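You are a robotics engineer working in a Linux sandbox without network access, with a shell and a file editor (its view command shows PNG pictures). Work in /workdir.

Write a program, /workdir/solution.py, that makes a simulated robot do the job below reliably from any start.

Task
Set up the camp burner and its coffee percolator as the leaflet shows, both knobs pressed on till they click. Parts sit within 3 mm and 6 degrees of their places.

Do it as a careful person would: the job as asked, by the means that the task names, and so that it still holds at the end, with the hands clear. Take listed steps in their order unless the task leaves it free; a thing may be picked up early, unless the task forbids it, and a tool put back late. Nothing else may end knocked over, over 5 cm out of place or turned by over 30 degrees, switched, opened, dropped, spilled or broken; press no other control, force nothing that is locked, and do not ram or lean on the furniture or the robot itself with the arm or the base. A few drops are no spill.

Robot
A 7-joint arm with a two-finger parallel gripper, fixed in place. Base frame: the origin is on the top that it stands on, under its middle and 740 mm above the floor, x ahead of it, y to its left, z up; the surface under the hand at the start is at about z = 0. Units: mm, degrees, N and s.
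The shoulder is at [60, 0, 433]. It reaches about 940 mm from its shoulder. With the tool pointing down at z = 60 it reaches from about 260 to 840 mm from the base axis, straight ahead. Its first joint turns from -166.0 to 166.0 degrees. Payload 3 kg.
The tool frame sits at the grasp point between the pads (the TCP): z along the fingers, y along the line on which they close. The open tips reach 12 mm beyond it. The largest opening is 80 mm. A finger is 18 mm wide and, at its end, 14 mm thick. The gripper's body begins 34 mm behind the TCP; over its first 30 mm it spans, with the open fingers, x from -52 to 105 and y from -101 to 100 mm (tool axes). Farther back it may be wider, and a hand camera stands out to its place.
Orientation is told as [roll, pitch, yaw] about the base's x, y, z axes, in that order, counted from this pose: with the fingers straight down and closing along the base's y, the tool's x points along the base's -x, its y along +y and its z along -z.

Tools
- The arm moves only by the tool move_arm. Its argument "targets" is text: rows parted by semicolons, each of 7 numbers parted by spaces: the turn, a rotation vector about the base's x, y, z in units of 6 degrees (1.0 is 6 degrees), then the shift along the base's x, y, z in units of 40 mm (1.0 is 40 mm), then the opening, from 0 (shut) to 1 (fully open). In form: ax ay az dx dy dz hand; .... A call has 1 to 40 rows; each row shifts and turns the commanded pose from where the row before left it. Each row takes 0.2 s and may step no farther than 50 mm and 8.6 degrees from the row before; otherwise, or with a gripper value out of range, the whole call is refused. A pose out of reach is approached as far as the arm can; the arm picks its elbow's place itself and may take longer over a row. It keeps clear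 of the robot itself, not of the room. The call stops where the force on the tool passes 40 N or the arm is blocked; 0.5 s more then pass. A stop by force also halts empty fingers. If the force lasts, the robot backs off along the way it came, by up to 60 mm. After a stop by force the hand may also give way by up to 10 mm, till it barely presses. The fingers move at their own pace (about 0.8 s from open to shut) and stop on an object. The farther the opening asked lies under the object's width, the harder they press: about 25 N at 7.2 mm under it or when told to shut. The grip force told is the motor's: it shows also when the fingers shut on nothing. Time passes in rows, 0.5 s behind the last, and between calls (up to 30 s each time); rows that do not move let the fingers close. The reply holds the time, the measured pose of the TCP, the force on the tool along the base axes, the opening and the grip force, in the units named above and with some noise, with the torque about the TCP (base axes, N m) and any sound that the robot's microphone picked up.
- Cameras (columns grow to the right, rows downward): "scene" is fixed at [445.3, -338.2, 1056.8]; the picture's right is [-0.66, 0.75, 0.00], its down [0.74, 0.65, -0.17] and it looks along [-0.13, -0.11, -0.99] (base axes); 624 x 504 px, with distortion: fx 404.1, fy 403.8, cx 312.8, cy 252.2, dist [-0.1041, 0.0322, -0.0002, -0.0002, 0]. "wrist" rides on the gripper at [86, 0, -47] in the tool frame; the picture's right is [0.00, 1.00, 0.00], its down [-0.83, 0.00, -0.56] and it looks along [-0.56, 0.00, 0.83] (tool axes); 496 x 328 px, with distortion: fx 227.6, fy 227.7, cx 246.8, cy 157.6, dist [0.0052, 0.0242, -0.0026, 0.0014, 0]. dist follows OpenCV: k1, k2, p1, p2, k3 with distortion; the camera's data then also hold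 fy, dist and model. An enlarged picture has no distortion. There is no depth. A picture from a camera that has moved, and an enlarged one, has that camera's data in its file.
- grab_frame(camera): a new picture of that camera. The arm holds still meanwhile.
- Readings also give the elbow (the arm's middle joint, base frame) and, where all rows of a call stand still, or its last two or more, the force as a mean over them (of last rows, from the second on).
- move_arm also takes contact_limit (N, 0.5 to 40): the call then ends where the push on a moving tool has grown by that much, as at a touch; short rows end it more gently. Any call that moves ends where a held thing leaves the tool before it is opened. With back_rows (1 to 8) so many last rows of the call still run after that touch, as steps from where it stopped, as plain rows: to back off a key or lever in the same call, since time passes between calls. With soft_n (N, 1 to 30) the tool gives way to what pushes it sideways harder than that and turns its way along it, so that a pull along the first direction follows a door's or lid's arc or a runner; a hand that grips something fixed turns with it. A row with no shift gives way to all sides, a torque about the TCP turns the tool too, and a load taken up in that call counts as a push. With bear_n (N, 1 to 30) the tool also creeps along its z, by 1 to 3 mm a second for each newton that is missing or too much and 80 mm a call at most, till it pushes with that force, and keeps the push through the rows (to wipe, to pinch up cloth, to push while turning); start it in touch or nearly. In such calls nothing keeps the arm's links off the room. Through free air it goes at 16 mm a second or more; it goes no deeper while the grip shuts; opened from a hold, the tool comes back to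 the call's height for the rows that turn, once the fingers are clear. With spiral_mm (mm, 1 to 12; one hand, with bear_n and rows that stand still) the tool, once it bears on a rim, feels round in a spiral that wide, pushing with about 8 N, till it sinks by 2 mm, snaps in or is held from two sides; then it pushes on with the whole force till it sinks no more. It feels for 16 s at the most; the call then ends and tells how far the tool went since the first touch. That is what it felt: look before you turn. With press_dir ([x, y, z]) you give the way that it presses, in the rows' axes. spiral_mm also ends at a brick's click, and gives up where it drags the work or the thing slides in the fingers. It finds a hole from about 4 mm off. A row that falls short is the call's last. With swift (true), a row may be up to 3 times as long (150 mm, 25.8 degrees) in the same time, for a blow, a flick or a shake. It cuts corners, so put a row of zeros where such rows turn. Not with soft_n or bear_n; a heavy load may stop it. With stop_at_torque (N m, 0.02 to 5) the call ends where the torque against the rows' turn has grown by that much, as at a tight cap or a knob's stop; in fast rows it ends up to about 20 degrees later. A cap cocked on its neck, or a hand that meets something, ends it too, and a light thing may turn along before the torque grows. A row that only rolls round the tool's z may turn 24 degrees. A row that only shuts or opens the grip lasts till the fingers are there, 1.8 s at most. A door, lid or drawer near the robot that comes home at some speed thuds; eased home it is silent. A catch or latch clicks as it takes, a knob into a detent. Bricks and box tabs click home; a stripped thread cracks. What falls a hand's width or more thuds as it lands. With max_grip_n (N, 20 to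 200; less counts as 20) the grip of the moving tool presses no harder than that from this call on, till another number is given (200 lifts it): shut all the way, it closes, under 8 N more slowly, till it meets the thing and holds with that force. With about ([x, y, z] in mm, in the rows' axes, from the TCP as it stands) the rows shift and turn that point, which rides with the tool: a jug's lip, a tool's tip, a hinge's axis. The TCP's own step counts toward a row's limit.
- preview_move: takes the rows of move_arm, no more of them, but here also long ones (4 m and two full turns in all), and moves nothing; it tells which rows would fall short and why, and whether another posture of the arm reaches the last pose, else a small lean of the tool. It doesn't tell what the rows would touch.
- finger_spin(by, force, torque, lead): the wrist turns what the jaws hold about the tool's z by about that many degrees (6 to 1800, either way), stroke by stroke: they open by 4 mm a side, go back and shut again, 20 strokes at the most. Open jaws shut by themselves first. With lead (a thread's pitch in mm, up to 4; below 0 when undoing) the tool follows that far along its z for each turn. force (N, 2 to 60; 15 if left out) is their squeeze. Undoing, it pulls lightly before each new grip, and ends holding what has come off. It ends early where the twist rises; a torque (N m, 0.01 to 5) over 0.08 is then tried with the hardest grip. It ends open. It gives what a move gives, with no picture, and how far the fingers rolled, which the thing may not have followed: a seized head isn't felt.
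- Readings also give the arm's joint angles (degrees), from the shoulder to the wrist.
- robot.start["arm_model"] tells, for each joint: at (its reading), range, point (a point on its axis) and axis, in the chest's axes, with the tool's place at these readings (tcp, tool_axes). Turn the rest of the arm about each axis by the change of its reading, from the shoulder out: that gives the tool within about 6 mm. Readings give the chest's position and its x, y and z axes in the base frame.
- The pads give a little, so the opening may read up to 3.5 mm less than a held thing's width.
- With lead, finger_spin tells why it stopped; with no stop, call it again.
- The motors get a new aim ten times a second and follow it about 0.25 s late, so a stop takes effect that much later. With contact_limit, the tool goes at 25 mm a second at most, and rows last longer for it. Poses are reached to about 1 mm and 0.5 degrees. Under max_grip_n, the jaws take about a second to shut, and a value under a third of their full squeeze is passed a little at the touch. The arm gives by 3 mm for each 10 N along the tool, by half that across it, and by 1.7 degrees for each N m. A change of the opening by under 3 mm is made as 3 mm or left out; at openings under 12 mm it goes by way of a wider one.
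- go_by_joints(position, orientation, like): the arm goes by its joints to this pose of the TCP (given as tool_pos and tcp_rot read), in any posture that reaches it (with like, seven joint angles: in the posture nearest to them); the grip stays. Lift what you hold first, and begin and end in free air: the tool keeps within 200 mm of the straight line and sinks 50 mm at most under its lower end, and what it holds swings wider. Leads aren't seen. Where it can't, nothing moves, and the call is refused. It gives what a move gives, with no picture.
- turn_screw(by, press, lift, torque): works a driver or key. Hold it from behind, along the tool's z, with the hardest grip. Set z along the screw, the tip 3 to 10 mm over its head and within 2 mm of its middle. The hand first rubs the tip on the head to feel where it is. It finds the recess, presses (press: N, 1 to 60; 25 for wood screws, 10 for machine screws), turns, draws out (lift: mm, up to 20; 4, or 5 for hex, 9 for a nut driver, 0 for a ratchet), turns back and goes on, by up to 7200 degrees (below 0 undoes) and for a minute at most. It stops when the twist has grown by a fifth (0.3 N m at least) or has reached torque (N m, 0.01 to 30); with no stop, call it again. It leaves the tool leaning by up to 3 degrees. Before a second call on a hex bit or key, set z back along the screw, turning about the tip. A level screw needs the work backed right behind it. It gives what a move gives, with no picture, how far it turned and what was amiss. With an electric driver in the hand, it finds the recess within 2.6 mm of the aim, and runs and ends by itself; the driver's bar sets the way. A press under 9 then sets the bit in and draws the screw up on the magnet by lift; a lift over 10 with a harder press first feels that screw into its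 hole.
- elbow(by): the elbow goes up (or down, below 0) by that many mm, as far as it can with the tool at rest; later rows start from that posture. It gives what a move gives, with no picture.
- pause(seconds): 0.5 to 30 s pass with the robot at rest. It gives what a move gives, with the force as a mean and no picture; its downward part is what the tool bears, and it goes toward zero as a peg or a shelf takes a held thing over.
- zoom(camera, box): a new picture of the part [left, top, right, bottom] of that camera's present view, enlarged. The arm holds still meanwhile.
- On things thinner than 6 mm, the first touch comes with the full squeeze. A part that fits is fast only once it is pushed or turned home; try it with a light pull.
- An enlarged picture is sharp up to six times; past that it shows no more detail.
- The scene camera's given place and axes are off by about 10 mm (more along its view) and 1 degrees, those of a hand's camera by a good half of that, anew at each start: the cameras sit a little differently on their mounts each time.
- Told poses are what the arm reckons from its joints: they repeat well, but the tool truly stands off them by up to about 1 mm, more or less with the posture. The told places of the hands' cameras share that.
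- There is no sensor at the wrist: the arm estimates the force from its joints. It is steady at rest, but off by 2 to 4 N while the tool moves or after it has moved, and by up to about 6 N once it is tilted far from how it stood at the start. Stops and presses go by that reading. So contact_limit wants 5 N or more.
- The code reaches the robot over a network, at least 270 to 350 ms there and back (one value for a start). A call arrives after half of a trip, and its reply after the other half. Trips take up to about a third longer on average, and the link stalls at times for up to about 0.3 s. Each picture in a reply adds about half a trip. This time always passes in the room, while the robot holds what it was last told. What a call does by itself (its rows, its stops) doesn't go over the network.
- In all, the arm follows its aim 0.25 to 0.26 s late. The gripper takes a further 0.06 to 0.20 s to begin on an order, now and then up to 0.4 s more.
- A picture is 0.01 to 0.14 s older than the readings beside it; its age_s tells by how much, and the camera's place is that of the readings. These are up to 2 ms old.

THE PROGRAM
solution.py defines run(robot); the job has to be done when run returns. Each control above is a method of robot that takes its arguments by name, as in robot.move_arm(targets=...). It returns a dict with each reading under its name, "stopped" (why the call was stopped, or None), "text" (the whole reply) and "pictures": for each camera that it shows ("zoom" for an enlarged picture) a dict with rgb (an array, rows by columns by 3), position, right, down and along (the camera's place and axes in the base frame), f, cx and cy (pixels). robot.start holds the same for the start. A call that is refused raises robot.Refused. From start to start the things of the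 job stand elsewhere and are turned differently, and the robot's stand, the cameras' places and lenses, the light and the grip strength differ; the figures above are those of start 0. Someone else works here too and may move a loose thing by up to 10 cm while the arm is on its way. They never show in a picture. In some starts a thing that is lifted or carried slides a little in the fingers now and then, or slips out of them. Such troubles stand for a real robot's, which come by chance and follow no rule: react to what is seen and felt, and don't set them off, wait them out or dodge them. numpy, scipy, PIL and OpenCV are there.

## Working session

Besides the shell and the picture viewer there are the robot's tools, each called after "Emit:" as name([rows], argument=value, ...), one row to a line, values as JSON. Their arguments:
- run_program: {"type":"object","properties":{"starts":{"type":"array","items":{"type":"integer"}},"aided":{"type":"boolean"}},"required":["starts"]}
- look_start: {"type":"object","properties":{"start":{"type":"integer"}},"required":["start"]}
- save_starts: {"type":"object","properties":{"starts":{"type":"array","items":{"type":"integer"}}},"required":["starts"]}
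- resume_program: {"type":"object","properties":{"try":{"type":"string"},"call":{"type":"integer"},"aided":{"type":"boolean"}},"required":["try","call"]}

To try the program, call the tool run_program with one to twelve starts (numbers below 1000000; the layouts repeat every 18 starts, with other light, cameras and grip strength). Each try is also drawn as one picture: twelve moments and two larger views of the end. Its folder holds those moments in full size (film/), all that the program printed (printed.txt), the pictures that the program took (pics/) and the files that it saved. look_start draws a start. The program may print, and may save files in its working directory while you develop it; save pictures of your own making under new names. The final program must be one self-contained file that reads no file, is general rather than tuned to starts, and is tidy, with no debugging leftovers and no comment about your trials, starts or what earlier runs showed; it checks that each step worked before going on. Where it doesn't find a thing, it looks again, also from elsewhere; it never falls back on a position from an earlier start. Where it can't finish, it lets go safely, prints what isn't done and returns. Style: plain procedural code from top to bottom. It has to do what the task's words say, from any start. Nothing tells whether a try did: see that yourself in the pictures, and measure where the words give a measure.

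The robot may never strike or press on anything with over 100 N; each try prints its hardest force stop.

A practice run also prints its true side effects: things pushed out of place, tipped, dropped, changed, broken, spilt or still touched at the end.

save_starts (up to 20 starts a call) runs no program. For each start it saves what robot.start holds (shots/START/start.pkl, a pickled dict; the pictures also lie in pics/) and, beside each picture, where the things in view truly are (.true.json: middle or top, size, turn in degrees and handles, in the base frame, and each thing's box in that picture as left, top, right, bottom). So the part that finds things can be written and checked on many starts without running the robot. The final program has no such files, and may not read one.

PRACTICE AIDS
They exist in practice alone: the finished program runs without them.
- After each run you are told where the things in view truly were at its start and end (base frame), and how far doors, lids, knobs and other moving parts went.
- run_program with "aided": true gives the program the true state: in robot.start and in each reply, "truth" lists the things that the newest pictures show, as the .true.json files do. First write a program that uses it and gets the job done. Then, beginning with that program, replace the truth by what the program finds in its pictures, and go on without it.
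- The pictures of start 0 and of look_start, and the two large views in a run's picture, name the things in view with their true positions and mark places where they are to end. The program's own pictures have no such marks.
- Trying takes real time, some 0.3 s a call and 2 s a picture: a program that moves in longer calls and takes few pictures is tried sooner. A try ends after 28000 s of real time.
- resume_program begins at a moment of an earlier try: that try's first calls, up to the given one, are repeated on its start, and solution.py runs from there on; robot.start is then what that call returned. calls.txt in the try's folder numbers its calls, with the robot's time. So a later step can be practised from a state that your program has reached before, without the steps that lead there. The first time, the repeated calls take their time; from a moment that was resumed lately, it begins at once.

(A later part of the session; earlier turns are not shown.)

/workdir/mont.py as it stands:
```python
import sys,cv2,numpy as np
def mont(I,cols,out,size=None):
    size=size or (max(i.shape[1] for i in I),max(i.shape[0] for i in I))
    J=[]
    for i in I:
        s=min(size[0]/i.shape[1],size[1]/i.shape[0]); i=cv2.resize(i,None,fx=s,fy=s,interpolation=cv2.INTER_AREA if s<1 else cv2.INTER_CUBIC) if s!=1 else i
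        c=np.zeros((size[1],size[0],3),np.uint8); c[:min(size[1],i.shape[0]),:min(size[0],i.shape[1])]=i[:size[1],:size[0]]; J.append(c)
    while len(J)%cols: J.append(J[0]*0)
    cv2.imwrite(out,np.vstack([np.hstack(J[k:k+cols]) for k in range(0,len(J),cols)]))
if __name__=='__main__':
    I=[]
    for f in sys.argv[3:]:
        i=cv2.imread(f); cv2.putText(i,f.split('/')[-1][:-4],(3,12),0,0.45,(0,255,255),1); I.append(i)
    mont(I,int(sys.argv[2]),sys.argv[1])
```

```bash
cd /workdir && sed -n 1,330p src/f_job.py
```

```text
# ---------------------------------------------------------------- taking a part

# Where a part is held: its width there, then the heights of the pads' middle, of the lowest place for the
# fingertips and of the top of what they press on.
HOLDS = {'gas knob': (28, 10, 1.5, 14), 'burner head': (48, 24, 14, 26), 'burner cap': (50, 11.5, 1.5, 13.7),
         'support': (4, 42, 20, 54), 'pot': (3.5, 111, 90, 120), 'pump stem': (7, 111, 90, 120),
         'basket': (14, 34, 10, 36), 'spreader plate': (17, 12, 3.7, 12), 'lid': (26, 20, 11, 22),
         'lid knob': (35, 9, 1.5, 15), 'knobbed lid': (35, 19, 11.5, 25)}
# Where a part that has fallen over is held: its width there, how far that is off its axis, and between which heights.
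SIDE_HOLDS = {'gas knob': (28, 0, 0, 14), 'burner head': (48, 0, 16, 26), 'burner cap': (50, 0, 6, 13.7),
              'support': (16, 0, 11, 30), 'pot': (3.5, 41.7, 100, 120), 'pump stem': (7, 0, 72, 95),
              'basket': (70, 0, 0, 38), 'spreader plate': (70, 0, 0, 2.5), 'lid': (3.4, 37.3, 0, 6),
              'lid knob': (35, 0, 0, 15), 'knobbed lid': (3.4, 37.3, 0, 6)}
# Where a part goes, in the leaflet's order: what takes it, its pose on that, and how high over that pose it
# is clear of everything and begins to be guided.
SEATS = {'gas knob': ('burner', VALVE @ shift(z=26), 10, 10),
         'burner head': ('burner', shift(z=35), 13, 13),
         'burner cap': ('burner head', shift(z=20), 6, 6),
         **{f'support {index + 1}': ('burner', slot @ shift(z=34), 14, 14) for index, slot in enumerate(SLOTS)},
         'pot': ('burner', shift(z=78), 10, 0),
         'pump stem': ('pot', shift(z=4), 116, 6),
         'basket': ('pump stem', shift(z=65), 55, 55),
         'spreader plate': ('basket', shift(z=38), 17, 17),
         'lid': ('pot', shift(z=114), 10, 10),
         'lid knob': ('lid', shift(z=10), 12, 12)}
STEPS = list(SEATS)
SEATS['knobbed lid'] = SEATS['lid']
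KNOBS = {'gas knob': 16, 'lid knob': 26}
# Ways to hold a part: the hand's pitch, then how far the pads stay back from its axis or, if it has fallen, the yaw.
STYLES = [(0, 0), (10, 0), (20, 0), (30, 0), (38, 0), (46, 0), (-10, 0), (-20, 0), (38, 6), (47, 7)]
SIDE_STYLES = [(pitch, yaw) for pitch in (-23, -12, 0, 15, 30, 40, 48) for yaw in (0, 180)]
NOTHING = np.zeros((0, 3))
# How far a thing that stands on its seat may be off: mm along, then degrees about the base's axes.
ON_THE_LEVEL = [2, 2, 0.3, 0.1, 0.1, 2]


def fallen(name):
    """Whether a part has fallen over; one in the hand counts as it lay."""
    return tilt(S.things[name]) > 26


def for_the_rack(name):
    """Whether a part is a fallen support, which is dropped into the rack first, to be taken from above again."""
    return name in HOLDERS and fallen(name)


def seating(name):
    return ('rack', HOLDERS['support 1'] @ shift(z=7), 8, 8) if for_the_rack(name) else SEATS[name]


def seat_of(name):
    base, pose, _, _ = seating(name)
    return S.things[base] @ pose


def spins(name):
    """The turns of a part that make no difference to where it goes."""
    if for_the_rack(name):
        return np.array([turn(z=yaw) @ turn(x=lean) for yaw in (0, 180) for lean in (-4.5, 4.5)])
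    return np.array([turn(z=yaw) for yaw in range(0, 360, 360 if kind(name) in KEYED else 15)])


def width_of(name):
    """How wide a part is where it is held; a support on its edge is held by its faces as ever."""
    by_the_sides = fallen(name) and not (name in HOLDERS and abs(S.things[name][2, 0]) > 0.5)
    return (SIDE_HOLDS if by_the_sides else HOLDS)[kind(name)][0]


def gap_for(name):
    """How far the jaws are opened round a part."""
    spare = 6 if for_the_rack(name) else 8 if name == 'basket' or S.tight else 13
    return min(width_of(name) + spare, 80)


def way_off(name, tools):
    """The direction in which the hand at each pose draws off a part."""
    return -tools[..., :3, 2] if fallen(name) else np.broadcast_to(S.things[name][:3, 2], tools.shape[:-2] + (3,))


def top_holds(name, pitch, back):
    """Tool poses that hold a standing part in one of the styles, and points along what the pads are to press on."""
    _, middle, lowest, top = HOLDS[kind(name)]
    height = max(middle, lowest + 8.8 * np.cos(np.radians(pitch)) + 9 * abs(np.sin(np.radians(pitch))))
    hand = shift(x=back) @ DOWN @ turn(y=pitch) @ shift(z=-3.2)
    if name == 'pot':
        holds = [turn(z=angle + side) @ shift(y=41.7, z=height) @ turn(x=2) @ turn(z=yaw) @ hand
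                 for angle in range(-45, 46, 15) for side in (0, 180) for yaw in (0, 180)]
    else:
        holds = [shift(z=height) @ turn(z=yaw) @ hand
                 for yaw in range(0, 360, 180 if kind(name) in KEYED else 5 if S.tight else 15)]
    return S.things[name] @ holds, apply(S.things[name], lattice([0], [0], np.arange(top - 0.25, 0, -0.5)))


def side_holds(name, pitch, yaw):
    """The like for a fallen part: the jaws close level and square to its axis, the hand turned either way."""
    pose, (_, offset, low, high) = S.things[name], SIDE_HOLDS[kind(name)]
    axis = apply(pose, lattice([0], [0], np.arange(low + 0.25, high, 0.5)))
    frame = shift(*axis.mean(0)) @ turn(z=np.degrees(np.arctan2(pose[1, 2], pose[0, 2])))
    spots = [(0, 0), (5, 0)] if name in HOLDERS else [(0, side) for side in {offset, -offset}]
    tools = [frame @ shift(x=ahead) @ turn(z=yaw + more) @ shift(y=side) @ DOWN @ turn(y=pitch) @ shift(z=-3.2)
             for more in range(0, 360, 15 if tilt(pose) > 168 else 360) for ahead, side in spots]
    return np.array(tools), axis + [0, 0, 1.2]


def wood_near(view, name):
    """Points of the boards' top round a part."""
    (x, y, _), steps = middle_of(name, S.things[name]), np.arange(-90, 91, 2)
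    points = lattice(steps + x, steps + y, [BOARD])
    wooden = sample(view, painted(view, 'board') & ~covered(view), points).reshape(len(steps), -1)
    return points[cv2.morphologyEx(wooden.astype(np.uint8), cv2.MORPH_OPEN, np.ones((3, 3))).ravel() > 0]


def raised_clear(name, tools, axis, skin, wood):
    """Tool poses raised until the fingers clear a part and the ground, and how many mm of the axis the pads span."""
    up, width = np.array([0, 0, 1]) if fallen(name) else S.things[name][:3, 2], gap_for(name)
    raises = np.full(len(tools), 99.0)
    for height in np.arange(0, 14, 0.5) if fallen(name) else np.arange(10.0):
        left = np.flatnonzero(raises > height)
        raised = shifted(tools[left], height * up)
        lowest = tip_height(raised, width)
        clear = (lowest > 1) & (hand_room(raised, width, skin) > 1)
        low = clear & (lowest < BOARD + 1)
        clear[low] = hand_room(raised[low], width, wood) > 1
        raises[left[clear]] = height
    tools = shifted(tools, np.outer(raises, up))
    x, _, z = np.array([apply(np.linalg.inv(tool), axis) for tool in tools]).T
    return tools, 0.5 * ((np.abs(x) < 9) & (z > -5.5) & (z < 12)).sum(0)


def work_costs(tools, way_up, width, near, far, wood=None):
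    """The cost of coming along a straight way to each tool pose; near are points that may come closer than the far ones."""
    way_up, costs = np.broadcast_to(way_up, (len(tools), 3)), np.full(len(tools), np.inf)
    joints, miss = solve(tools)
    upper, upper_miss = solve(shifted(tools, way_up), joints)
    floor = floor_room(tools, wood)
    able = np.flatnonzero((miss < 0.5) & (upper_miss < 0.5) & (floor > 6))
    if len(able):
        way = [shifted(tools[able], way_up[able] * share)
               for share in np.linspace(0, 1, int(np.linalg.norm(way_up[0]) / 25) + 2)]
        far = far[cKDTree(tools[able, :3, 3]).query(far)[0] < 330]
        close = hand_room(way[0], width, near)
        room = np.min([hand_room(poses, width, far) for poses in way]
                      + [floor[able], arm_room(joints[able]), (4 * close + 4) * (close > (0 if S.held else 0.5))], 0)
        costs[able] = np.where(room > (2.5 if S.tight or S.held else 6),
                               strain(joints[able]) + strain(upper[able]) + 25 / np.maximum(room, 1), np.inf)
    return costs


def landings(name, grip, place):
    """Poses in which to let go of a fallen part over a place, and costs for how it leans and drops from them."""
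    poses = on_the_ground(name, np.array([DOWN @ turn(y=pitch) @ grip for pitch in range(-70, 86, 5)]))
    poses = shifted(poses, [place[2, 3] * np.eye(3)[2] - middle_of(name, pose) * [1, 1, 0] for pose in poses])
    tools = poses @ np.linalg.inv(grip)
    drops = np.maximum(7 - floor_room(tools), place[2, 3] + 1 - tip_height(tools, gap_for(name))).clip(0)
    costs = tilt(poses) / 25 + drops / 15 + 6 * sum(tilt(poses) > limit for limit in RESTS[kind(name)].values())
    best = [index for index in np.argsort(costs) if drops[index] < 60][:6]
    goals = [shift(*place[:2, 3], drops[index]) @ turn(z=yaw) @ poses[index] for index in best for yaw in range(0, 360, 20)]
    return np.array(goals), np.repeat(costs[best], 18)


def relayings(name, places):
    """Poses in which a fallen part could lie at the places as it does now, and costs for taking it with a leaning hand then."""
    pose = S.things[name]
    away = shift(*-middle_of(name, pose)[:2], -skin_of(name, pose)[:, 2].min())
    changes = np.array([place @ turn(z=yaw) @ away for place in places for yaw in range(0, 360, 30)])
    tools = changes @ side_holds(name, 48, 0)[0][0]
    tools[:, 2, 3] = np.maximum(tools[:, 2, 3], BOARD + 17)
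    return changes @ pose, 15 + work_costs(tools, 35 * way_off(name, tools), gap_for(name), NOTHING, obstacles([name]))


def best_placing(name, grip, places, ignored=()):
    """The cost and the pose of the best way to set a part, which sits so in the hand, on one of the places."""
    base, _, clear, _ = seating(name)
    on_the_seat = places[0][2, 3] > BOARD + 3
    if fallen(name) and not on_the_seat:
        ways = [relayings(name, places)] + [landings(name, grip, place) for place in places if name not in HOLDERS]
        goals, costs = map(np.concatenate, zip(*ways))
    else:
        goals, costs = np.vstack([place @ spins(name) for place in places]), 0
    near = {*S.built, base} if on_the_seat else S.built
    tools, around = goals @ np.linalg.inv(grip), (gap_for(name), points_on(near), obstacles([name, *near, *ignored]))
    costs = costs + work_costs(tools, (0, 0, clear + 30 if on_the_seat else 35), *around)
    if fallen(name):
        able = np.flatnonzero(np.isfinite(costs))
        costs[able] += 0.1 * work_costs(tools[able], 40 * way_off(name, tools[able]), *around) if len(able) else 0
    return costs.min(), goals[costs.argmin()]


def plan_holds(name, places, wood, ignored=()):
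    """The holds that let the arm both take a part and set it down on one of the places, the best first."""
    pose, options = S.things[name], []
    fine_skin = apply(pose, surface(SHAPES[kind(name)], 2.5))
    for style in SIDE_STYLES if fallen(name) else STYLES:
        tools, axis = (side_holds if fallen(name) else top_holds)(name, *style)
        tools, spans = raised_clear(name, tools, axis, fine_skin, wood)
        costs = work_costs(tools, 35 * way_off(name, tools), gap_for(name), skin_of(name, pose),
                           obstacles([name, *ignored]), wood if fallen(name) else None)
        costs += np.where(spans > (2 if fallen(name) else 4), 0.3 * np.maximum(10 - spans, 0), np.inf)
        if not fallen(name):
            costs += (style[0] / (22 if style[0] > 0 else 12)) ** 2 + style[1] / 5
        costs += 0.1 * np.linalg.norm(solve(tools)[0] - S.joints, axis=1)
        placing = None
        for index in np.flatnonzero(np.isfinite(costs)):
            hold = np.linalg.inv(pose) @ tools[index]
            if placing is None or kind(name) in KEYED:
                placing = best_placing(name, np.linalg.inv(hold), places, ignored)
            options.append(SimpleNamespace(cost=costs[index] + placing[0], key=(*style, int(index)), hold=hold,
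                                           goal=placing[1]))
    return sorted((option for option in options if np.isfinite(option.cost)), key=lambda option: option.cost)


def holding():
    """Whether the jaws are as far apart as the held part is wide."""
    width = width_of(S.held)
    return max(1.5, width - 4) < S.width < width + 3


def in_reach(goal):
    return arm_clear(goal) and 'fall short' not in S.robot.preview_move(targets=as_rows([goal]))['text']


def approach(goals, limit=7.0):
    """Moves gently through poses, each time allowing for what the arm stands off its aim; False at a touch."""
    return all(arm_clear(goal) and feel(moved(goal, difference(S.tool, S.aim)), limit, 4) for goal in goals)


def let_go(name, pose):
    """Opens the jaws, draws the hand off a part and notes where that is now."""
    S.held = None
    set_opening(gap_for(name))
    if fallen(name):
        glide(S.aim @ shift(z=-40), 4)
    rise(45)
    S.things[name] = pose


def short_of(name, hold, gap):
    """The tool pose so many mm before a hold."""
    tool = S.things[name] @ hold
    return shift(*gap * way_off(name, tool)) @ tool


def grasp(name, hold):
    """Goes down to a part, shuts the jaws on it and lifts it; False if it isn't in the hand then."""
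    pose = S.things[name]
    if name == 'support 1' and distance(S.things['rack'] @ HOLDERS[name], pose) < 5:
        S.things['rack'] = shift(*difference(S.things['rack'] @ HOLDERS[name], pose)[:2]) @ S.things['rack']
    glide(short_of(name, hold, 30))
    if not approach([short_of(name, hold, 16), shift(z=-3 if for_the_rack(name) else 0) @ pose @ hold], 6):
        rise(0.7)
    slack = difference(np.eye(4), np.linalg.inv(S.tool) @ pose @ hold)
    note('down', slack.round(1))  #dev
    if np.abs(slack).max() >= 3:
        let_go(name, pose)
        return False
    set_opening(0)
    S.held, S.grip = name, moved(np.eye(4), slack * [1, 0, 1, 0, 1, 0]) @ np.linalg.inv(hold)
    note('shut', S.width)  #dev
    if holding() and rise(35) and holding():
        note('lifted', S.width)  #dev
        return True
    note('GRASP FAILED', S.width)  #dev
    let_go(name, pose)
    lose(name, middle_of(name, pose))
    return False


def take(name, places, wood):
    """Picks a part up so that it can be set down on one of the places; False if that failed."""
    refused = set()
    for _ in range(8):
        options = [option for option in plan_holds(name, places, wood) if option.key not in refused]
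        if not options:
            return False
        best, pose = options[0], S.things[name]
        note('hold', name, 'cost %.1f' % best.cost, best.key, 'of', len(options), 'lean %.0f' % tilt(best.goal) * int(fallen(name)))  #dev
        S.opening = gap_for(name)
        if not travel(short_of(name, best.hold, 35)) or not in_reach(pose @ best.hold):
            refused.add(best.key)
        elif not look_again(name):
            rise(60)
            return False
        elif np.abs(difference(pose, S.things[name])).max() < 4:
            return grasp(name, best.hold)
    return False


# ---------------------------------------------------------------- putting a part aside

def free_spots(view, name, busy):
    """Level places near a part where it would keep out of the way of the hand at the busy poses."""
    pose, radius, steps = S.things[name], RADII[kind(name)], np.arange(-300, 301, 15)
    places = lattice(steps + pose[0, 3], steps + pose[1, 3], [0])
    places = places[S.tabletop.find_simplex(places[:, :2]) >= 0]
    under = places[:, None] + np.vstack([circle(radius + 8, 4, 8), circle(radius / 2, 4, 8)])
    seen = sample(view, ~covered(view), under)
    wood = (sample(view, painted(view, 'board'), under) & seen).sum(1) / np.maximum(seen.sum(1), 1)
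    places[:, 2] = BOARD * wood.round()
    level = (seen.mean(1) > 0.4) & (np.abs(wood - 0.5) > 0.47) & inside(view, project(view, under)[0]).all(1)
    others, spots = cKDTree(obstacles([name])), []
    for place in places[level]:
        spot = shift(*place) @ turn(z=heading(pose))
        skin = skin_of(name, spot)[::3]
        gap, reach = others.query(skin)[0].min(), np.linalg.norm(place - S.base)
        if gap > 14 and others.query(place + [0, 0, 15])[0] > radius and hand_room(busy, 60, skin).min(initial=99) > 20:
            away = min(np.linalg.norm(place - S.middle), 230)
            spots.append((abs(reach - 500) / 150 + 60 / min(gap, 60) - away / 40, spot))
    chosen = []
    for _, spot in sorted(spots, key=lambda entry: entry[0]):
        if len(chosen) < (12 if fallen(name) else 6) and all(distance(spot, other) > 40 for other in chosen):
            chosen.append(spot)
    return chosen


def put_down(places):
    """Sets the held part down by touch on the best of the places; False if it is still in the hand.

    A part that lay on its side is let go as nearly upright as may be, and one that has slipped out is noted as lost.
    """
    name, was_fallen = S.held, fallen(S.held)
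    cost, goal = best_placing(name, S.grip, places)
    tool = goal @ np.linalg.inv(S.grip)
    note('put down', name, goal[:3, 3].round(), cost, 'lean %.0f low %.0f' % (tilt(goal), skin_of(name, goal)[:, 2].min()))  #dev
    if holding() and np.isfinite(cost) and travel(shift(z=35) @ tool) and holding():
        depth = min(11, floor_room(tool[None])[0] - 3) if was_fallen else 11
        approach([shift(z=18) @ tool, shift(z=-depth) @ tool])
        let_go(name, S.tool @ S.grip)
        if was_fallen:
```

```bash
cd /workdir && sed -n 331,660p src/f_job.py
```

```text
            lose(name, np.append(middle_of(name, goal)[:2], BOARD + CENTRES[kind(name)][2]))
    elif not holding():
        note('LOST', name)  #dev
        S.held, below = None, middle_of(name, S.tool @ S.grip)[:2]
        over_its_seat = np.linalg.norm(below - seat_of(name)[:2, 3]) < 30 if SEATS[name][0] in S.built else False
        lose(name, middle_of(name, seat_of(name)) if over_its_seat else np.append(below, BOARD + CENTRES[kind(name)][2]))
    return not S.held


def set_aside(name, busy, waiting):
    """Moves a part to a free spot for the sake of the waiting ones; False if that couldn't be done."""
    places = fetch(name, busy, waiting)
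    return places is not None and put_down(places) and inspect(name) is not None


def make_room(name, places, wood, busy, waiting):
    """Moves what keeps the hand from taking a part to the places, or else the part itself; False if nothing helps."""
    loose = [other for other in STEPS
             if other in S.things and other not in (name, *waiting, *S.built, *HOLDERS)]
    for ignored in [[other] for other in loose] + [loose] if loose and len(waiting) < 3 else []:
        for option in plan_holds(name, places, wood, ignored)[:1]:
            hand = np.array([S.things[name], option.goal]) @ option.hold
            blocker = min(ignored, key=lambda other: hand_room(hand, 60, skin_of(other, S.things[other])).min())
            note('blocker', blocker)  #dev
            if set_aside(blocker, [*busy, *hand], [*waiting, name]) or not {name, *loose} <= set(S.things):
                return True
            if S.held:
                return False
    return not waiting and (name not in HOLDERS or fallen(name)) and set_aside(name, [], [name])


def push_free(name, wood):
    """Pushes a part that can't be held where it lies toward open ground; False if there is no way to."""
    skin, middle, far = skin_of(name, S.things[name]), middle_of(name, S.things[name]), obstacles([name])
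    ground = skin[:, 2].min()
    in_the_way, options = cKDTree(np.vstack([far, wood - [0, 0, 4]] if ground < 5 else [far])), []
    for angle in range(0, 360, 15):
        way = turn(z=angle)[:3, 0]
        gaps = [min(in_the_way.query(skin[::2] + length * way)[0].min(), 35) for length in (0, 10, 20, 30, 40)]
        tips = shift(*middle[:2], ground + 3) @ shift(*way * (((skin - middle) @ way).min() - 15))
        if min(gaps[1:]) < min(gaps[0] - 1, 8) or S.tabletop.find_simplex((middle + 40 * way)[:2]) < 0:
            continue
        for yaw, pitch in ((0, 0), (0, -15), (180, 0), (180, 15), (180, 30)):
            start = tips @ turn(z=angle + yaw) @ DOWN @ turn(y=pitch) @ shift(z=-12 - 9 * abs(np.tan(np.radians(pitch))))
            tools = np.array([shift(*length * way) @ start for length in (0, 23, 46)])
            tools[:, 2, 3] += (BOARD - min(ground, BOARD)) * (hand_room(tools, 0, wood).min() < 2)
            if hand_room(tools[:1], 0, skin)[0] > 1.5:
                cost = work_costs(tools, (0, 0, 50), 0, NOTHING, far).max() - gaps[-1] / 4
                cost += abs(np.linalg.norm(middle + 40 * way - S.base) - 500) / 15
                options += [(cost, tools, way)] * int(np.isfinite(cost))
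    S.opening = 0.0
    for _, tools, way in sorted(options, key=lambda entry: entry[0])[:3]:
        note('PUSH', name, way.round(1), len(options))  #dev
        if travel(shift(z=50) @ tools[0]):
            if approach([shift(z=20) @ tools[0], tools[0]], 6):
                feel(tools[-1])
                glide(shift(*-8 * way) @ S.aim, 3)
            rise(60)
            lose(name, middle + 40 * way)
            return True
    return False


def fetch(name, busy=(), waiting=()):
    """Picks a part up for its seat or, if others wait for that, for a free spot; returns those places or None."""
    for _ in range(8):
        view = inspect(name)
        if view is None:
            break
        places = free_spots(view, name, np.reshape(busy, (-1, 4, 4))) if waiting else [seat_of(name)]
        if not places:
            break
        wood = wood_near(view, name)
        if plan_holds(name, places, wood):
            if take(name, places, wood):
                return places
        elif not make_room(name, places, wood, busy, waiting):
            if S.held or waiting or S.tight and not (name in S.things and push_free(name, wood)):
                break
            S.tight = True
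    return None


# ---------------------------------------------------------------- seating a part

def measure_held():
    """Updates how the part sits in the hand, which is as before unless a picture shows that it has slid.

    A support held by its faces shows only its edge, so a slide of it has to be felt instead.
    """
    name = S.held
    view = close_up(skin_of(name, S.tool @ S.grip), 12)
    axes = view.tool[:3, :3][:, [0, 2, 1]]
    found, quality, _ = fit([view], name, view.tool @ S.grip, [0.5, 0.5, 0.5, 0.5, 0.5, 0.7], 1.5, axes)
    starts = [view.tool @ turn(y=angle) @ S.grip for angle in (0, -3, 3, -6, 6, -10, 10, -15, 15)]
    slid, slid_quality, _ = match([view], name, starts, 8, [2, 3, 0.7, 1, 1, 4], axes)
    note('in hand', name, 'q %.2f %.2f' % (quality, slid_quality), *(difference(S.grip, np.linalg.inv(view.tool) @ pose).round(1) for pose in (found, slid)), error(name, view.tool @ S.grip))  #dev
    if slid_quality > max(0.55, quality + 0.12) and (name not in HOLDERS or fallen(name)):
        found, quality = slid, slid_quality
    if quality > 0.35:
        S.grip = np.linalg.inv(view.tool) @ found


def carry_along(name, pose):
    """Gives a thing of the assembly a new pose, and moves those that came after it too."""
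    change = pose @ np.linalg.inv(S.things[name])
    for other in S.built[S.built.index(name):]:
        S.things[other] = change @ S.things[other]


def measure_base(name):
    """Corrects the assembly's pose by the thing that takes a part, or by one below; False if none shows."""
    while name in SEATS:
        name = SEATS[name][0]
        view = close_up(skin_of(name, S.things[name]), 8)
        for reach, least in ((3, 0.45), (10, 0.55)):
            pose, quality, _ = match([view], name, [S.things[name]], reach, [1.5, 1.5, 0.5, 0.2, 0.2, 1])
            note('target', name, 'q %.2f' % quality, difference(S.things[name], pose).round(1))  #dev
            if quality > least:
                carry_along(name, pose)
                return True
    return False


def seat(name):
    """Brings the held part home on its seat and lets go; False if it didn't go home."""
    base, _, clear, guided = seating(name)
    in_a_slot = name in HOLDERS and base == 'burner'
    nudges = circle(1.2, 0, 9)[::2]
    if name in HOLDERS:
        nudges = lattice([2.5, -2.5, 5, -5], [0], [0]) if in_a_slot else lattice([0], [1.5, -1.5, 3, -3], [0])
    for nudge in [np.zeros(3), np.zeros(3), *nudges]:
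        cost, goal = best_placing(name, S.grip, [seat_of(name)])
        spin = np.linalg.inv(seat_of(name)) @ goal

        def over(height):
            return seat_of(name) @ shift(*nudge) @ spin @ shift(z=height) @ np.linalg.inv(S.grip)

        if np.isinf(cost) or not travel(over(clear + 30)) or not holding():
            return False
        measure_held()
        if base != 'rack' and not measure_base(name):
            found = find_burner(S.middle)
            if found is None:
                return False
            carry_along('burner', found[1])
            continue
        glide(over(clear + 22))
        S.clicked = False
        if approach([over(guided + 12), over(guided + 3)]):
            note('entry', difference(over(guided + 3), S.tool).round(1))  #dev
            approach([over(-2.5)])
        left = difference(over(0), S.tool)
        note('sunk', left.round(1), S.force, S.width, S.clicked)  #dev
        if not holding():
            return False
        if left[2] < (max(2, guided - 6.5) if guided else clear / 2):
            let_go(name, seat_of(name) @ spin)
            if base == 'rack':
                S.things[name] = shift(z=-7) @ upright(S.things[name])
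            else:
                S.built.append(name)
            return True
        if in_a_slot and 1.5 < left[2] - guided < 15:
            S.grip = S.grip @ shift(z=guided - left[2])
        glide(over(clear + 30), 5)
    return False


def press(name):
    """Presses a knob with the shut fingertips, ever harder, until it clicks; False if it didn't."""
    top = S.things[name] @ shift(z=KNOBS[name])
    pitches = np.repeat([0, 10, 20], 24)
    tools = np.array([top @ turn(z=15 * index) @ DOWN @ turn(y=pitch) @ shift(z=-12) for index, pitch in enumerate(pitches)])
    costs = work_costs(shift(z=1) @ tools, np.array([0, 0, 30.0]), 0, NOTHING, obstacles(S.built))
    tool = tools[np.argmin(costs + pitches / 4 + np.linalg.norm(difference(S.tool, tools), axis=1) / 60)]
    S.opening = 0.0
    if travel(shift(z=25) @ tool) and approach([shift(z=9) @ tool]):
        for force in (12, 20, 29, 38):
            if not S.clicked:
                approach([shift(z=-20) @ tool], force)
                note('pressed', force, difference(tool, S.tool).round(1), S.force, S.clicked)  #dev
                glide(shift(z=4) @ tool, 3)
    rise(40)
    return S.clicked


def side_views(names, slope):
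    """Enlarged views of things of the assembly, slanting down from three sides."""
    points = points_on(names)
    for angle in (90, 210, 330):
        if look_at(points.mean(0), 270, (S.things['burner'] @ turn(z=angle))[:3, :3] @ (1, 0, -slope)):
            yield close_up(points, 10)


def measure_pot():
    """Measures the burner and the pot on it from the sides; False if they don't show."""
    names, steps = ('burner', 'pot'), []
    for view in side_views(names, 1):
        fits = [match([view], name, [S.things[name]], reach, ON_THE_LEVEL) for name, reach in zip(names, (3, 12))]
        note('side', 'q %.2f %.2f' % (fits[0][1], fits[1][1]), difference(fits[1][0], fits[0][0] @ shift(z=78)).round(1))  #dev
        if min(quality for _, quality, _ in fits) > 0.62:
            steps.append([difference(S.things[name], pose) for name, (pose, _, _) in zip(names, fits)])
    if steps:
        for name, pose in [(name, moved(S.things[name], step)) for name, step in zip(names, np.mean(steps, 0))]:
            carry_along(name, pose)
    return bool(steps)


def shows_in_place(name):
    """Whether a part shows where it is thought to be, from here or else from the sides."""
    pose = S.things[name]
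    for view in chain([close_up(skin_of(name, pose), 12)], side_views([name], 2.5)):
        found, quality, _ = match([view], name, [pose], 1 if name in HOLDERS else 3, [1, 1, 0.5, 0.5, 0.5, 1])
        note('check', name, 'q %.2f 0' % quality, difference(pose, found).round(1), error(name, found))  #dev
        if quality > 0.45:
            return True
    return False


def sits_right(name):
    """Whether a part that was let go is on its seat, which may have moved with the pot; if not, it is noted as lost."""
    if shows_in_place(name) or 'pot' in S.built and measure_pot() and shows_in_place(name):
        return True
    S.built.remove(name)
    lose(name, middle_of(name, S.things[name]))
    return False


def install(name):
    """Takes one part from where it lies to its seat; False if that failed."""
    S.tight = False
    for _ in range(5):
        if fetch(name) is None:
            return False
        origin = S.things[name]
        if fallen(name):
            origin = shift(*middle_of(name, origin)[:2], min(skin_of(name, origin)[:, 2].min(), BOARD))
        if not seat(name):
            if not put_down([origin]):
                return False
        elif name in S.built and sits_right(name):
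            if name not in KNOBS or S.clicked:
                return True
            if not press(name):
                S.built.remove(name)
            elif sits_right(name):
                return True
    return False


def shift_pot(change):
    """Takes the pot by the top of its handle and lifts it over a little, watching how far it goes."""
    pot, pitches = S.things['pot'], np.array([-10, -20, -30])
    tools = np.array([pot @ shift(x=64, z=104) @ turn(x=180) @ turn(y=pitch) @ shift(z=-3.2) for pitch in pitches])
    costs = work_costs(tools, np.array([0, 0, 50.0]), 22, points_on(S.built), obstacles(S.built)) - pitches / 8
    tool, S.opening = tools[costs.argmin()], 22.0
    note('handle', costs.round(1))  #dev
    if not np.isfinite(costs.min()) or not travel(shift(z=50) @ tool):
        return
    if approach([shift(z=20) @ tool, tool]):
        seen, quality, _ = match([close_up(skin_of('pot', pot), 10)], 'pot', [pot], 3, ON_THE_LEVEL)
        note('before %.2f' % quality, difference(pot, seen).round(1))  #dev
        goal, aim = change @ seen, change @ S.aim
        set_opening(0)
        for _ in range(3):
            for pose in (shift(z=4) @ S.aim, shift(z=4) @ aim, aim):
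                glide(pose, 2)
            seen, now_quality, _ = match([close_up(skin_of('pot', goal), 10)], 'pot', [goal], 3, ON_THE_LEVEL)
            note('drawing %.2f' % now_quality, difference(seen, goal).round(1), S.force)  #dev
            if min(quality, now_quality) < 0.45 or distance(seen, goal) < 0.6:
                break
            aim = shift(*difference(seen, goal)[:2]) @ aim
        carry_along('pot', change @ pot)
        set_opening(22)
    rise(50)


def centre_pot():
    """Brings the pot, which the later steps may have dragged, back to its place; False if it isn't seen there."""
    for leeway in (1.2, 1.5, 1.8, 2.4):
        if not measure_pot():
            return False
        step = difference(S.things['pot'], seat_of('pot'))
        note('POT OFF', step.round(1), error('pot', S.things['pot']), error('burner', S.things['burner']))  #dev
        if np.hypot(*step[:2]) < leeway and abs(step[5]) < 2 + leeway:
            return True
        shift_pot(seat_of('pot') @ np.linalg.inv(S.things['pot']))
    return False


def finish_off():
    """Sees to it that the pot ends in the middle of the burner, with its lid on; False if it doesn't."""
    S.things['knobbed lid'] = S.things.pop('lid')
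    del S.things['lid knob']
    S.built[-2:] = ['knobbed lid']
    for _ in range(3):
        centred = centre_pot()
        if sits_right('knobbed lid'):
            return centred
        if not install('knobbed lid'):
            break
    return False


def run(robot):
    robot = Spy(robot)  #dev
    start_up(robot)
    if not get_bearings():
        print("Not done: the burner and its leaflet weren't found.")
        return
    search()
    S.tabletop = Delaunay([pose[:2, 3] for name, pose in S.things.items() if name not in ('stand', 'robot')]
                          + list(apply(S.things['leaflet'], [(-200, 0, 0), (200, 0, 0)])[:, :2]))
    if not all(install(name) for name in STEPS):
        print('Not done:', ', '.join(name for name in STEPS if name not in S.built))
    elif not finish_off():
        print("Not done: the pot isn't seen in the middle of the burner with its lid on.")
    if S.held:
        feel(shift(z=-S.aim[2, 3]) @ S.aim)
        let_go(S.held, S.tool @ S.grip)
    rise(60)
    finish()  #dev
```

```bash
cd /workdir && cat dev/off.py && cat dev/hooks.py && ls runs shots && ls shots/16 shots/16/pics
```

```text
import os; os.environ['OMP_NUM_THREADS']=os.environ['OPENBLAS_NUM_THREADS']='1'
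import glob,json,pickle,sys
sys.path.insert(0,'/workdir')
from mont import mont
exec(''.join(open(f).read() for f in sorted(glob.glob('/workdir/src/*.py')))+open('/workdir/dev/hooks.py').read())
cv2.setNumThreads(1)
def boot(s):
    st=pickle.load(open(f'/workdir/shots/{s%18}/start.pkl','rb')); start_up(SimpleNamespace(start=st))
def load(run,only=None):
    run=run if '/' in run else '/workdir/runs/'+run
    boot(int(run.split('start')[-1])); L=pickle.load(open(run+'/log.pkl','rb')); S.truth=L['truth']; S.mount_error=L['mount_error']; S.final=L['things']
    files=[f for f in sorted(glob.glob(run+'/pics/*.png'),key=lambda f:int(os.path.basename(f).split('_')[0])) if not os.path.basename(f).startswith('000')]; V=[]
    for f,r in zip(files,L['records']):
        if only is not None and r["number"] not in only: continue
        p=json.load(open(f[:-3]+'json')); p['rgb']=cv2.imread(f)[:,:,::-1]; S.mount=r['mount']; S.width=r['width']; S.held=r['held']; S.grip=r['grip']; S.count=r['number']
        v=make_view(p); v.on_hand=r['camera']=='wrist'; v.rec=r; v.wide=not f.endswith('zoom.png'); V.append(v)
    S.held=None; return V
def drawn(v,items,sc=1,text=''):
    im=cv2.resize(np.ascontiguousarray(v.rgb[:,:,::-1]),None,fx=sc,fy=sc,interpolation=cv2.INTER_CUBIC)
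    for n,T in items:
        X,_=visible_edges(v,n,T,5/sc)
        for a in project(v,apply(T,X))[0]: cv2.circle(im,tuple(np.round((a*sc+(sc-1)/2)*16).astype(int)),14,(0,255,0),-1,cv2.LINE_AA,4)
    cv2.putText(im,text,(3,16),0,0.55,(255,0,255),2); return im
SURVEYS=sorted(glob.glob('/workdir/runs/01[23]_start*'),key=lambda r:int(r.split('start')[-1]))

import pickle,time as _time,base64,zlib
np.set_printoptions(suppress=True,linewidth=200)
S.held=None; S.built=[]; S.count=0; S.calls=0; S.truth={}; S.now=0; S.records=[]; S.states={}; S.logfile=None; S.t0=_time.time()
NAMES={'camp burner':'burner','pot support':'support','coffee pot':'pot','coffee basket':'basket','pot lid':'lid','percolator leaflet':'leaflet'}
def note(*a):
    if S.logfile: print('%6.1f %4.0f c%d p%d'%(S.now,_time.time()-S.t0,S.calls,S.count),*a,file=S.logfile,flush=True)
def true_pose(t):
    n=NAMES.get(t['name'],t['name']); h=t['size'][2]
    T=shift(*t['centre'])@turn(z=t['yaw'])@shift(z=-h/2)
    return T@{'burner':shift(y=18),'pot':shift(x=-10.6),'support':shift(x=7.5),'leaflet':shift(y=-96)}.get(n,np.eye(4))
def learn(truth):
    S.fresh=truth or []
    for t in truth or []:
        n=NAMES.get(t['name'],t['name'])
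        if n=='support':
            old=[k for k in S.truth if kind(k)==n and np.linalg.norm(np.subtract(S.truth[k]['centre'],t['centre']))<15]
            n=old[0] if old else 'support %d'%(1+sum(kind(k)==n for k in S.truth))
        if t.get('size'):
            if n in S.truth and kind(n)!=kind(S.held or '') and kind(n) not in map(kind,S.built[-1:]) and np.linalg.norm(np.subtract(S.truth[n]['centre'],t['centre']))>5: note('  TRUTH MOVED',n,S.truth[n]['centre'],'->',t['centre'],'tilt',t['tilt'])
            S.truth[n]=t
def error(name,pose):
    if name=='full rack': name='support'
    T=[t for t in getattr(S,'fresh',[]) if NAMES.get(t['name'],t['name'])==kind(name)] or [t for k,t in S.truth.items() if kind(k)==kind(name)]
    if not T: return 'at %s tilt %.0f'%(pose[:3,3].round(),tilt(pose))
    c=apply(pose,({'pot':10.6,'support':-7.5,'burner':0}.get(kind(name),0),-18 if name=='burner' else 0,T[0]['size'][2]/2)); t=min(T,key=lambda t:np.linalg.norm(c-t['centre']))
    return 'err %s tilt %.0f/%d%s%s'%((c-t['centre']).round(1),tilt(pose),t['tilt'],' yaw %.0f'%((heading(pose)-t['yaw']+180)%360-180) if kind(name) in KEYED else '',' WRONG' if np.linalg.norm(c-t['centre'])>8 else '')
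SKIP=('robot','records','states','logfile','t0')
def state(): return pickle.dumps({k:v for k,v in vars(S).items() if k not in SKIP})
class Spy:
    def __init__(s,robot):
        s.r=robot; s.start=robot.start; s.Refused=robot.Refused; learn(robot.start.get('truth')); S.logfile=open('log.txt','w')
    def __getattr__(s,name):
        def call(**k):
            S.states[S.calls]=state()
            r=getattr(s.r,name)(**k); S.now=r.get('time',S.now); S.calls+=1
            if r.get('pictures'):
                S.count+=1; learn(r.get('truth'))
                S.records.append(dict(number=S.count,camera=k.get('camera'),truth=r.get('truth'),width=S.width,held=S.held,grip=S.grip,things=dict(S.things),built=list(S.built),mount=S.mount,mount_error=S.mount_error,tool=S.tool))
            if 'tool_pos' in r:
                text=r['text'].split(']]')[-1].replace('\n',' ').strip()
                text=text.replace('the force on the tool changed by as much as was asked; the commanded pose now lies on the','touch').replace('stopped in row','row')
                text=__import__('re').sub(r'stops so far: \d+, the hardest at \d+ N ?','',text).strip()
                if text and not r.get('pictures'): note('  <',name,r['tool_pos'],r['ft_force'],r['gripper_width'],text[:text.find('touch')+5] if 'touch' in text else text[:300])
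            return r
        return call
def save(): pickle.dump(dict(records=S.records,states=S.states,truth=S.truth,things=S.things,mount_error=S.mount_error),open('log.pkl','wb'))
def finish():
    S.robot.grab_frame(camera='scene'); note('END')
def restore(robot,blob):
    vars(S).update(pickle.loads(zlib.decompress(base64.b64decode(blob)))); S.robot=Spy(robot); S.robot.start=dict(robot.start,pictures={'wrist':dict(rgb=np.zeros((328,496,3)),f=227.6,cx=246.8,cy=157.6)})
    for k,v in dict(sought=[],fallen={},refuted=[],tight=False).items(): vars(S).setdefault(k,v)
    if 'tool_pos' in robot.start: take_readings(robot.start)
def guarded(f):
    def g(robot):
        try: f(robot)
        except BaseException:
            import traceback; note(traceback.format_exc()); raise
        finally: save()
    return g
run=guarded(run)
runs:
002_start1
003_start7
004_start7
005_start3
006_start10
007_start1
008_start12
008_start9
009_start17
010_start12
010_start9
011_start12
012_start1
013_start18
013_start20
013_start21
013_start22
013_start23
013_start24
013_start25
013_start28
013_start31
013_start33
013_start34
013_start35
014_start12
015_start36
015_start37
016_start37
017_start36
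017_start37
017_start38
017_start39
018_start39
019_start40
019_start41
019_start42
019_start43
020_start40
021_start40
022_start40
023_start40
024_start40
025_start44
025_start45
025_start46
025_start47
025_start48
025_start49
026_start50
026_start51
026_start52
026_start53
026_start54
026_start55
026_start56
026_start57
026_start58
026_start59
026_start60
026_start61
027_start55
028_start55
029_start10
029_start3
029_start4
029_start6
030_start47
031_start47
032_start47
033_start61
034_start61
035_start10
035_start3
036_start62
036_start63
036_start64
036_start65
036_start66
036_start67
037_start68
037_start69
037_start70
037_start71
037_start72
037_start73
037_start74
037_start75
037_start76
037_start77
037_start78
037_start79
038_start78
039_start11
039_start13
039_start16
039_start9

shots:
0
1
10
11
12
13
14
15
16
17
2
3
4
5
6
7
8
9
shots/16:
pics
start.pkl

shots/16/pics:
000_scene.json
000_scene.png
000_scene.true.json
000_wrist.json
000_wrist.png
000_wrist.true.json
```

Emit:
save_starts(starts=[1000,1001,1002,1003,1004,1005,1006,1007,1008,1009,1010,1011,1012,1013,1014,1015,1016,1017,1018,1019])

```text
shots/1000: start.pkl, pics/000_scene.true.json, pics/000_wrist.true.json
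shots/1001: start.pkl, pics/000_scene.true.json, pics/000_wrist.true.json
shots/1002: start.pkl, pics/000_scene.true.json, pics/000_wrist.true.json
shots/1003: start.pkl, pics/000_scene.true.json, pics/000_wrist.true.json
shots/1004: start.pkl, pics/000_scene.true.json, pics/000_wrist.true.json
shots/1005: start.pkl, pics/000_scene.true.json, pics/000_wrist.true.json
shots/1006: start.pkl, pics/000_scene.true.json, pics/000_wrist.true.json
shots/1007: start.pkl, pics/000_scene.true.json, pics/000_wrist.true.json
shots/1008: start.pkl, pics/000_scene.true.json, pics/000_wrist.true.json
shots/1009: start.pkl, pics/000_scene.true.json, pics/000_wrist.true.json
shots/1010: start.pkl, pics/000_scene.true.json, pics/000_wrist.true.json
shots/1011: start.pkl, pics/000_scene.true.json, pics/000_wrist.true.json
shots/1012: start.pkl, pics/000_scene.true.json, pics/000_wrist.true.json
shots/1013: start.pkl, pics/000_scene.true.json, pics/000_wrist.true.json
shots/1014: start.pkl, pics/000_scene.true.json, pics/000_wrist.true.json
shots/1015: start.pkl, pics/000_scene.true.json, pics/000_wrist.true.json
shots/1016: start.pkl, pics/000_scene.true.json, pics/000_wrist.true.json
shots/1017: start.pkl, pics/000_scene.true.json, pics/000_wrist.true.json
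shots/1018: start.pkl, pics/000_scene.true.json, pics/000_wrist.true.json
shots/1019: start.pkl, pics/000_scene.true.json, pics/000_wrist.true.json
```

```bash
cd /workdir && cat mont.py tmp/pic.py && python3 mont.py tmp/m.png 5 $(for i in 0 1 2 3 4 5 6 7 8 9 10 11 12 13 14 15 16 17; do echo shots/$i/pics/000_wrist.png; done) && python3 -c "
import cv2;print(cv2.imread('tmp/m.png').shape)"
```

```text
import sys,cv2,numpy as np
def mont(I,cols,out,size=None):
    size=size or (max(i.shape[1] for i in I),max(i.shape[0] for i in I))
    J=[]
    for i in I:
        s=min(size[0]/i.shape[1],size[1]/i.shape[0]); i=cv2.resize(i,None,fx=s,fy=s,interpolation=cv2.INTER_AREA if s<1 else cv2.INTER_CUBIC) if s!=1 else i
        c=np.zeros((size[1],size[0],3),np.uint8); c[:min(size[1],i.shape[0]),:min(size[0],i.shape[1])]=i[:size[1],:size[0]]; J.append(c)
    while len(J)%cols: J.append(J[0]*0)
    cv2.imwrite(out,np.vstack([np.hstack(J[k:k+cols]) for k in range(0,len(J),cols)]))
if __name__=='__main__':
    I=[]
    for f in sys.argv[3:]:
        i=cv2.imread(f); cv2.putText(i,f.split('/')[-1][:-4],(3,12),0,0.45,(0,255,255),1); I.append(i)
    mont(I,int(sys.argv[2]),sys.argv[1])
import sys,glob,os
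sys.path.insert(0,'/workdir')
from mont import mont
run=sys.argv[1]; files=[f for f in sorted(glob.glob(f'/workdir/runs/{run}/pics/*.png'),key=lambda f:int(os.path.basename(f).split('_')[0])) if not os.path.basename(f).startswith('000')]
os.system('python3 /workdir/mont.py /workdir/tmp/m.png %s %s'%(sys.argv[2],' '.join(files[int(n)-1] for n in sys.argv[3:])))
(1312, 2480, 3)
```

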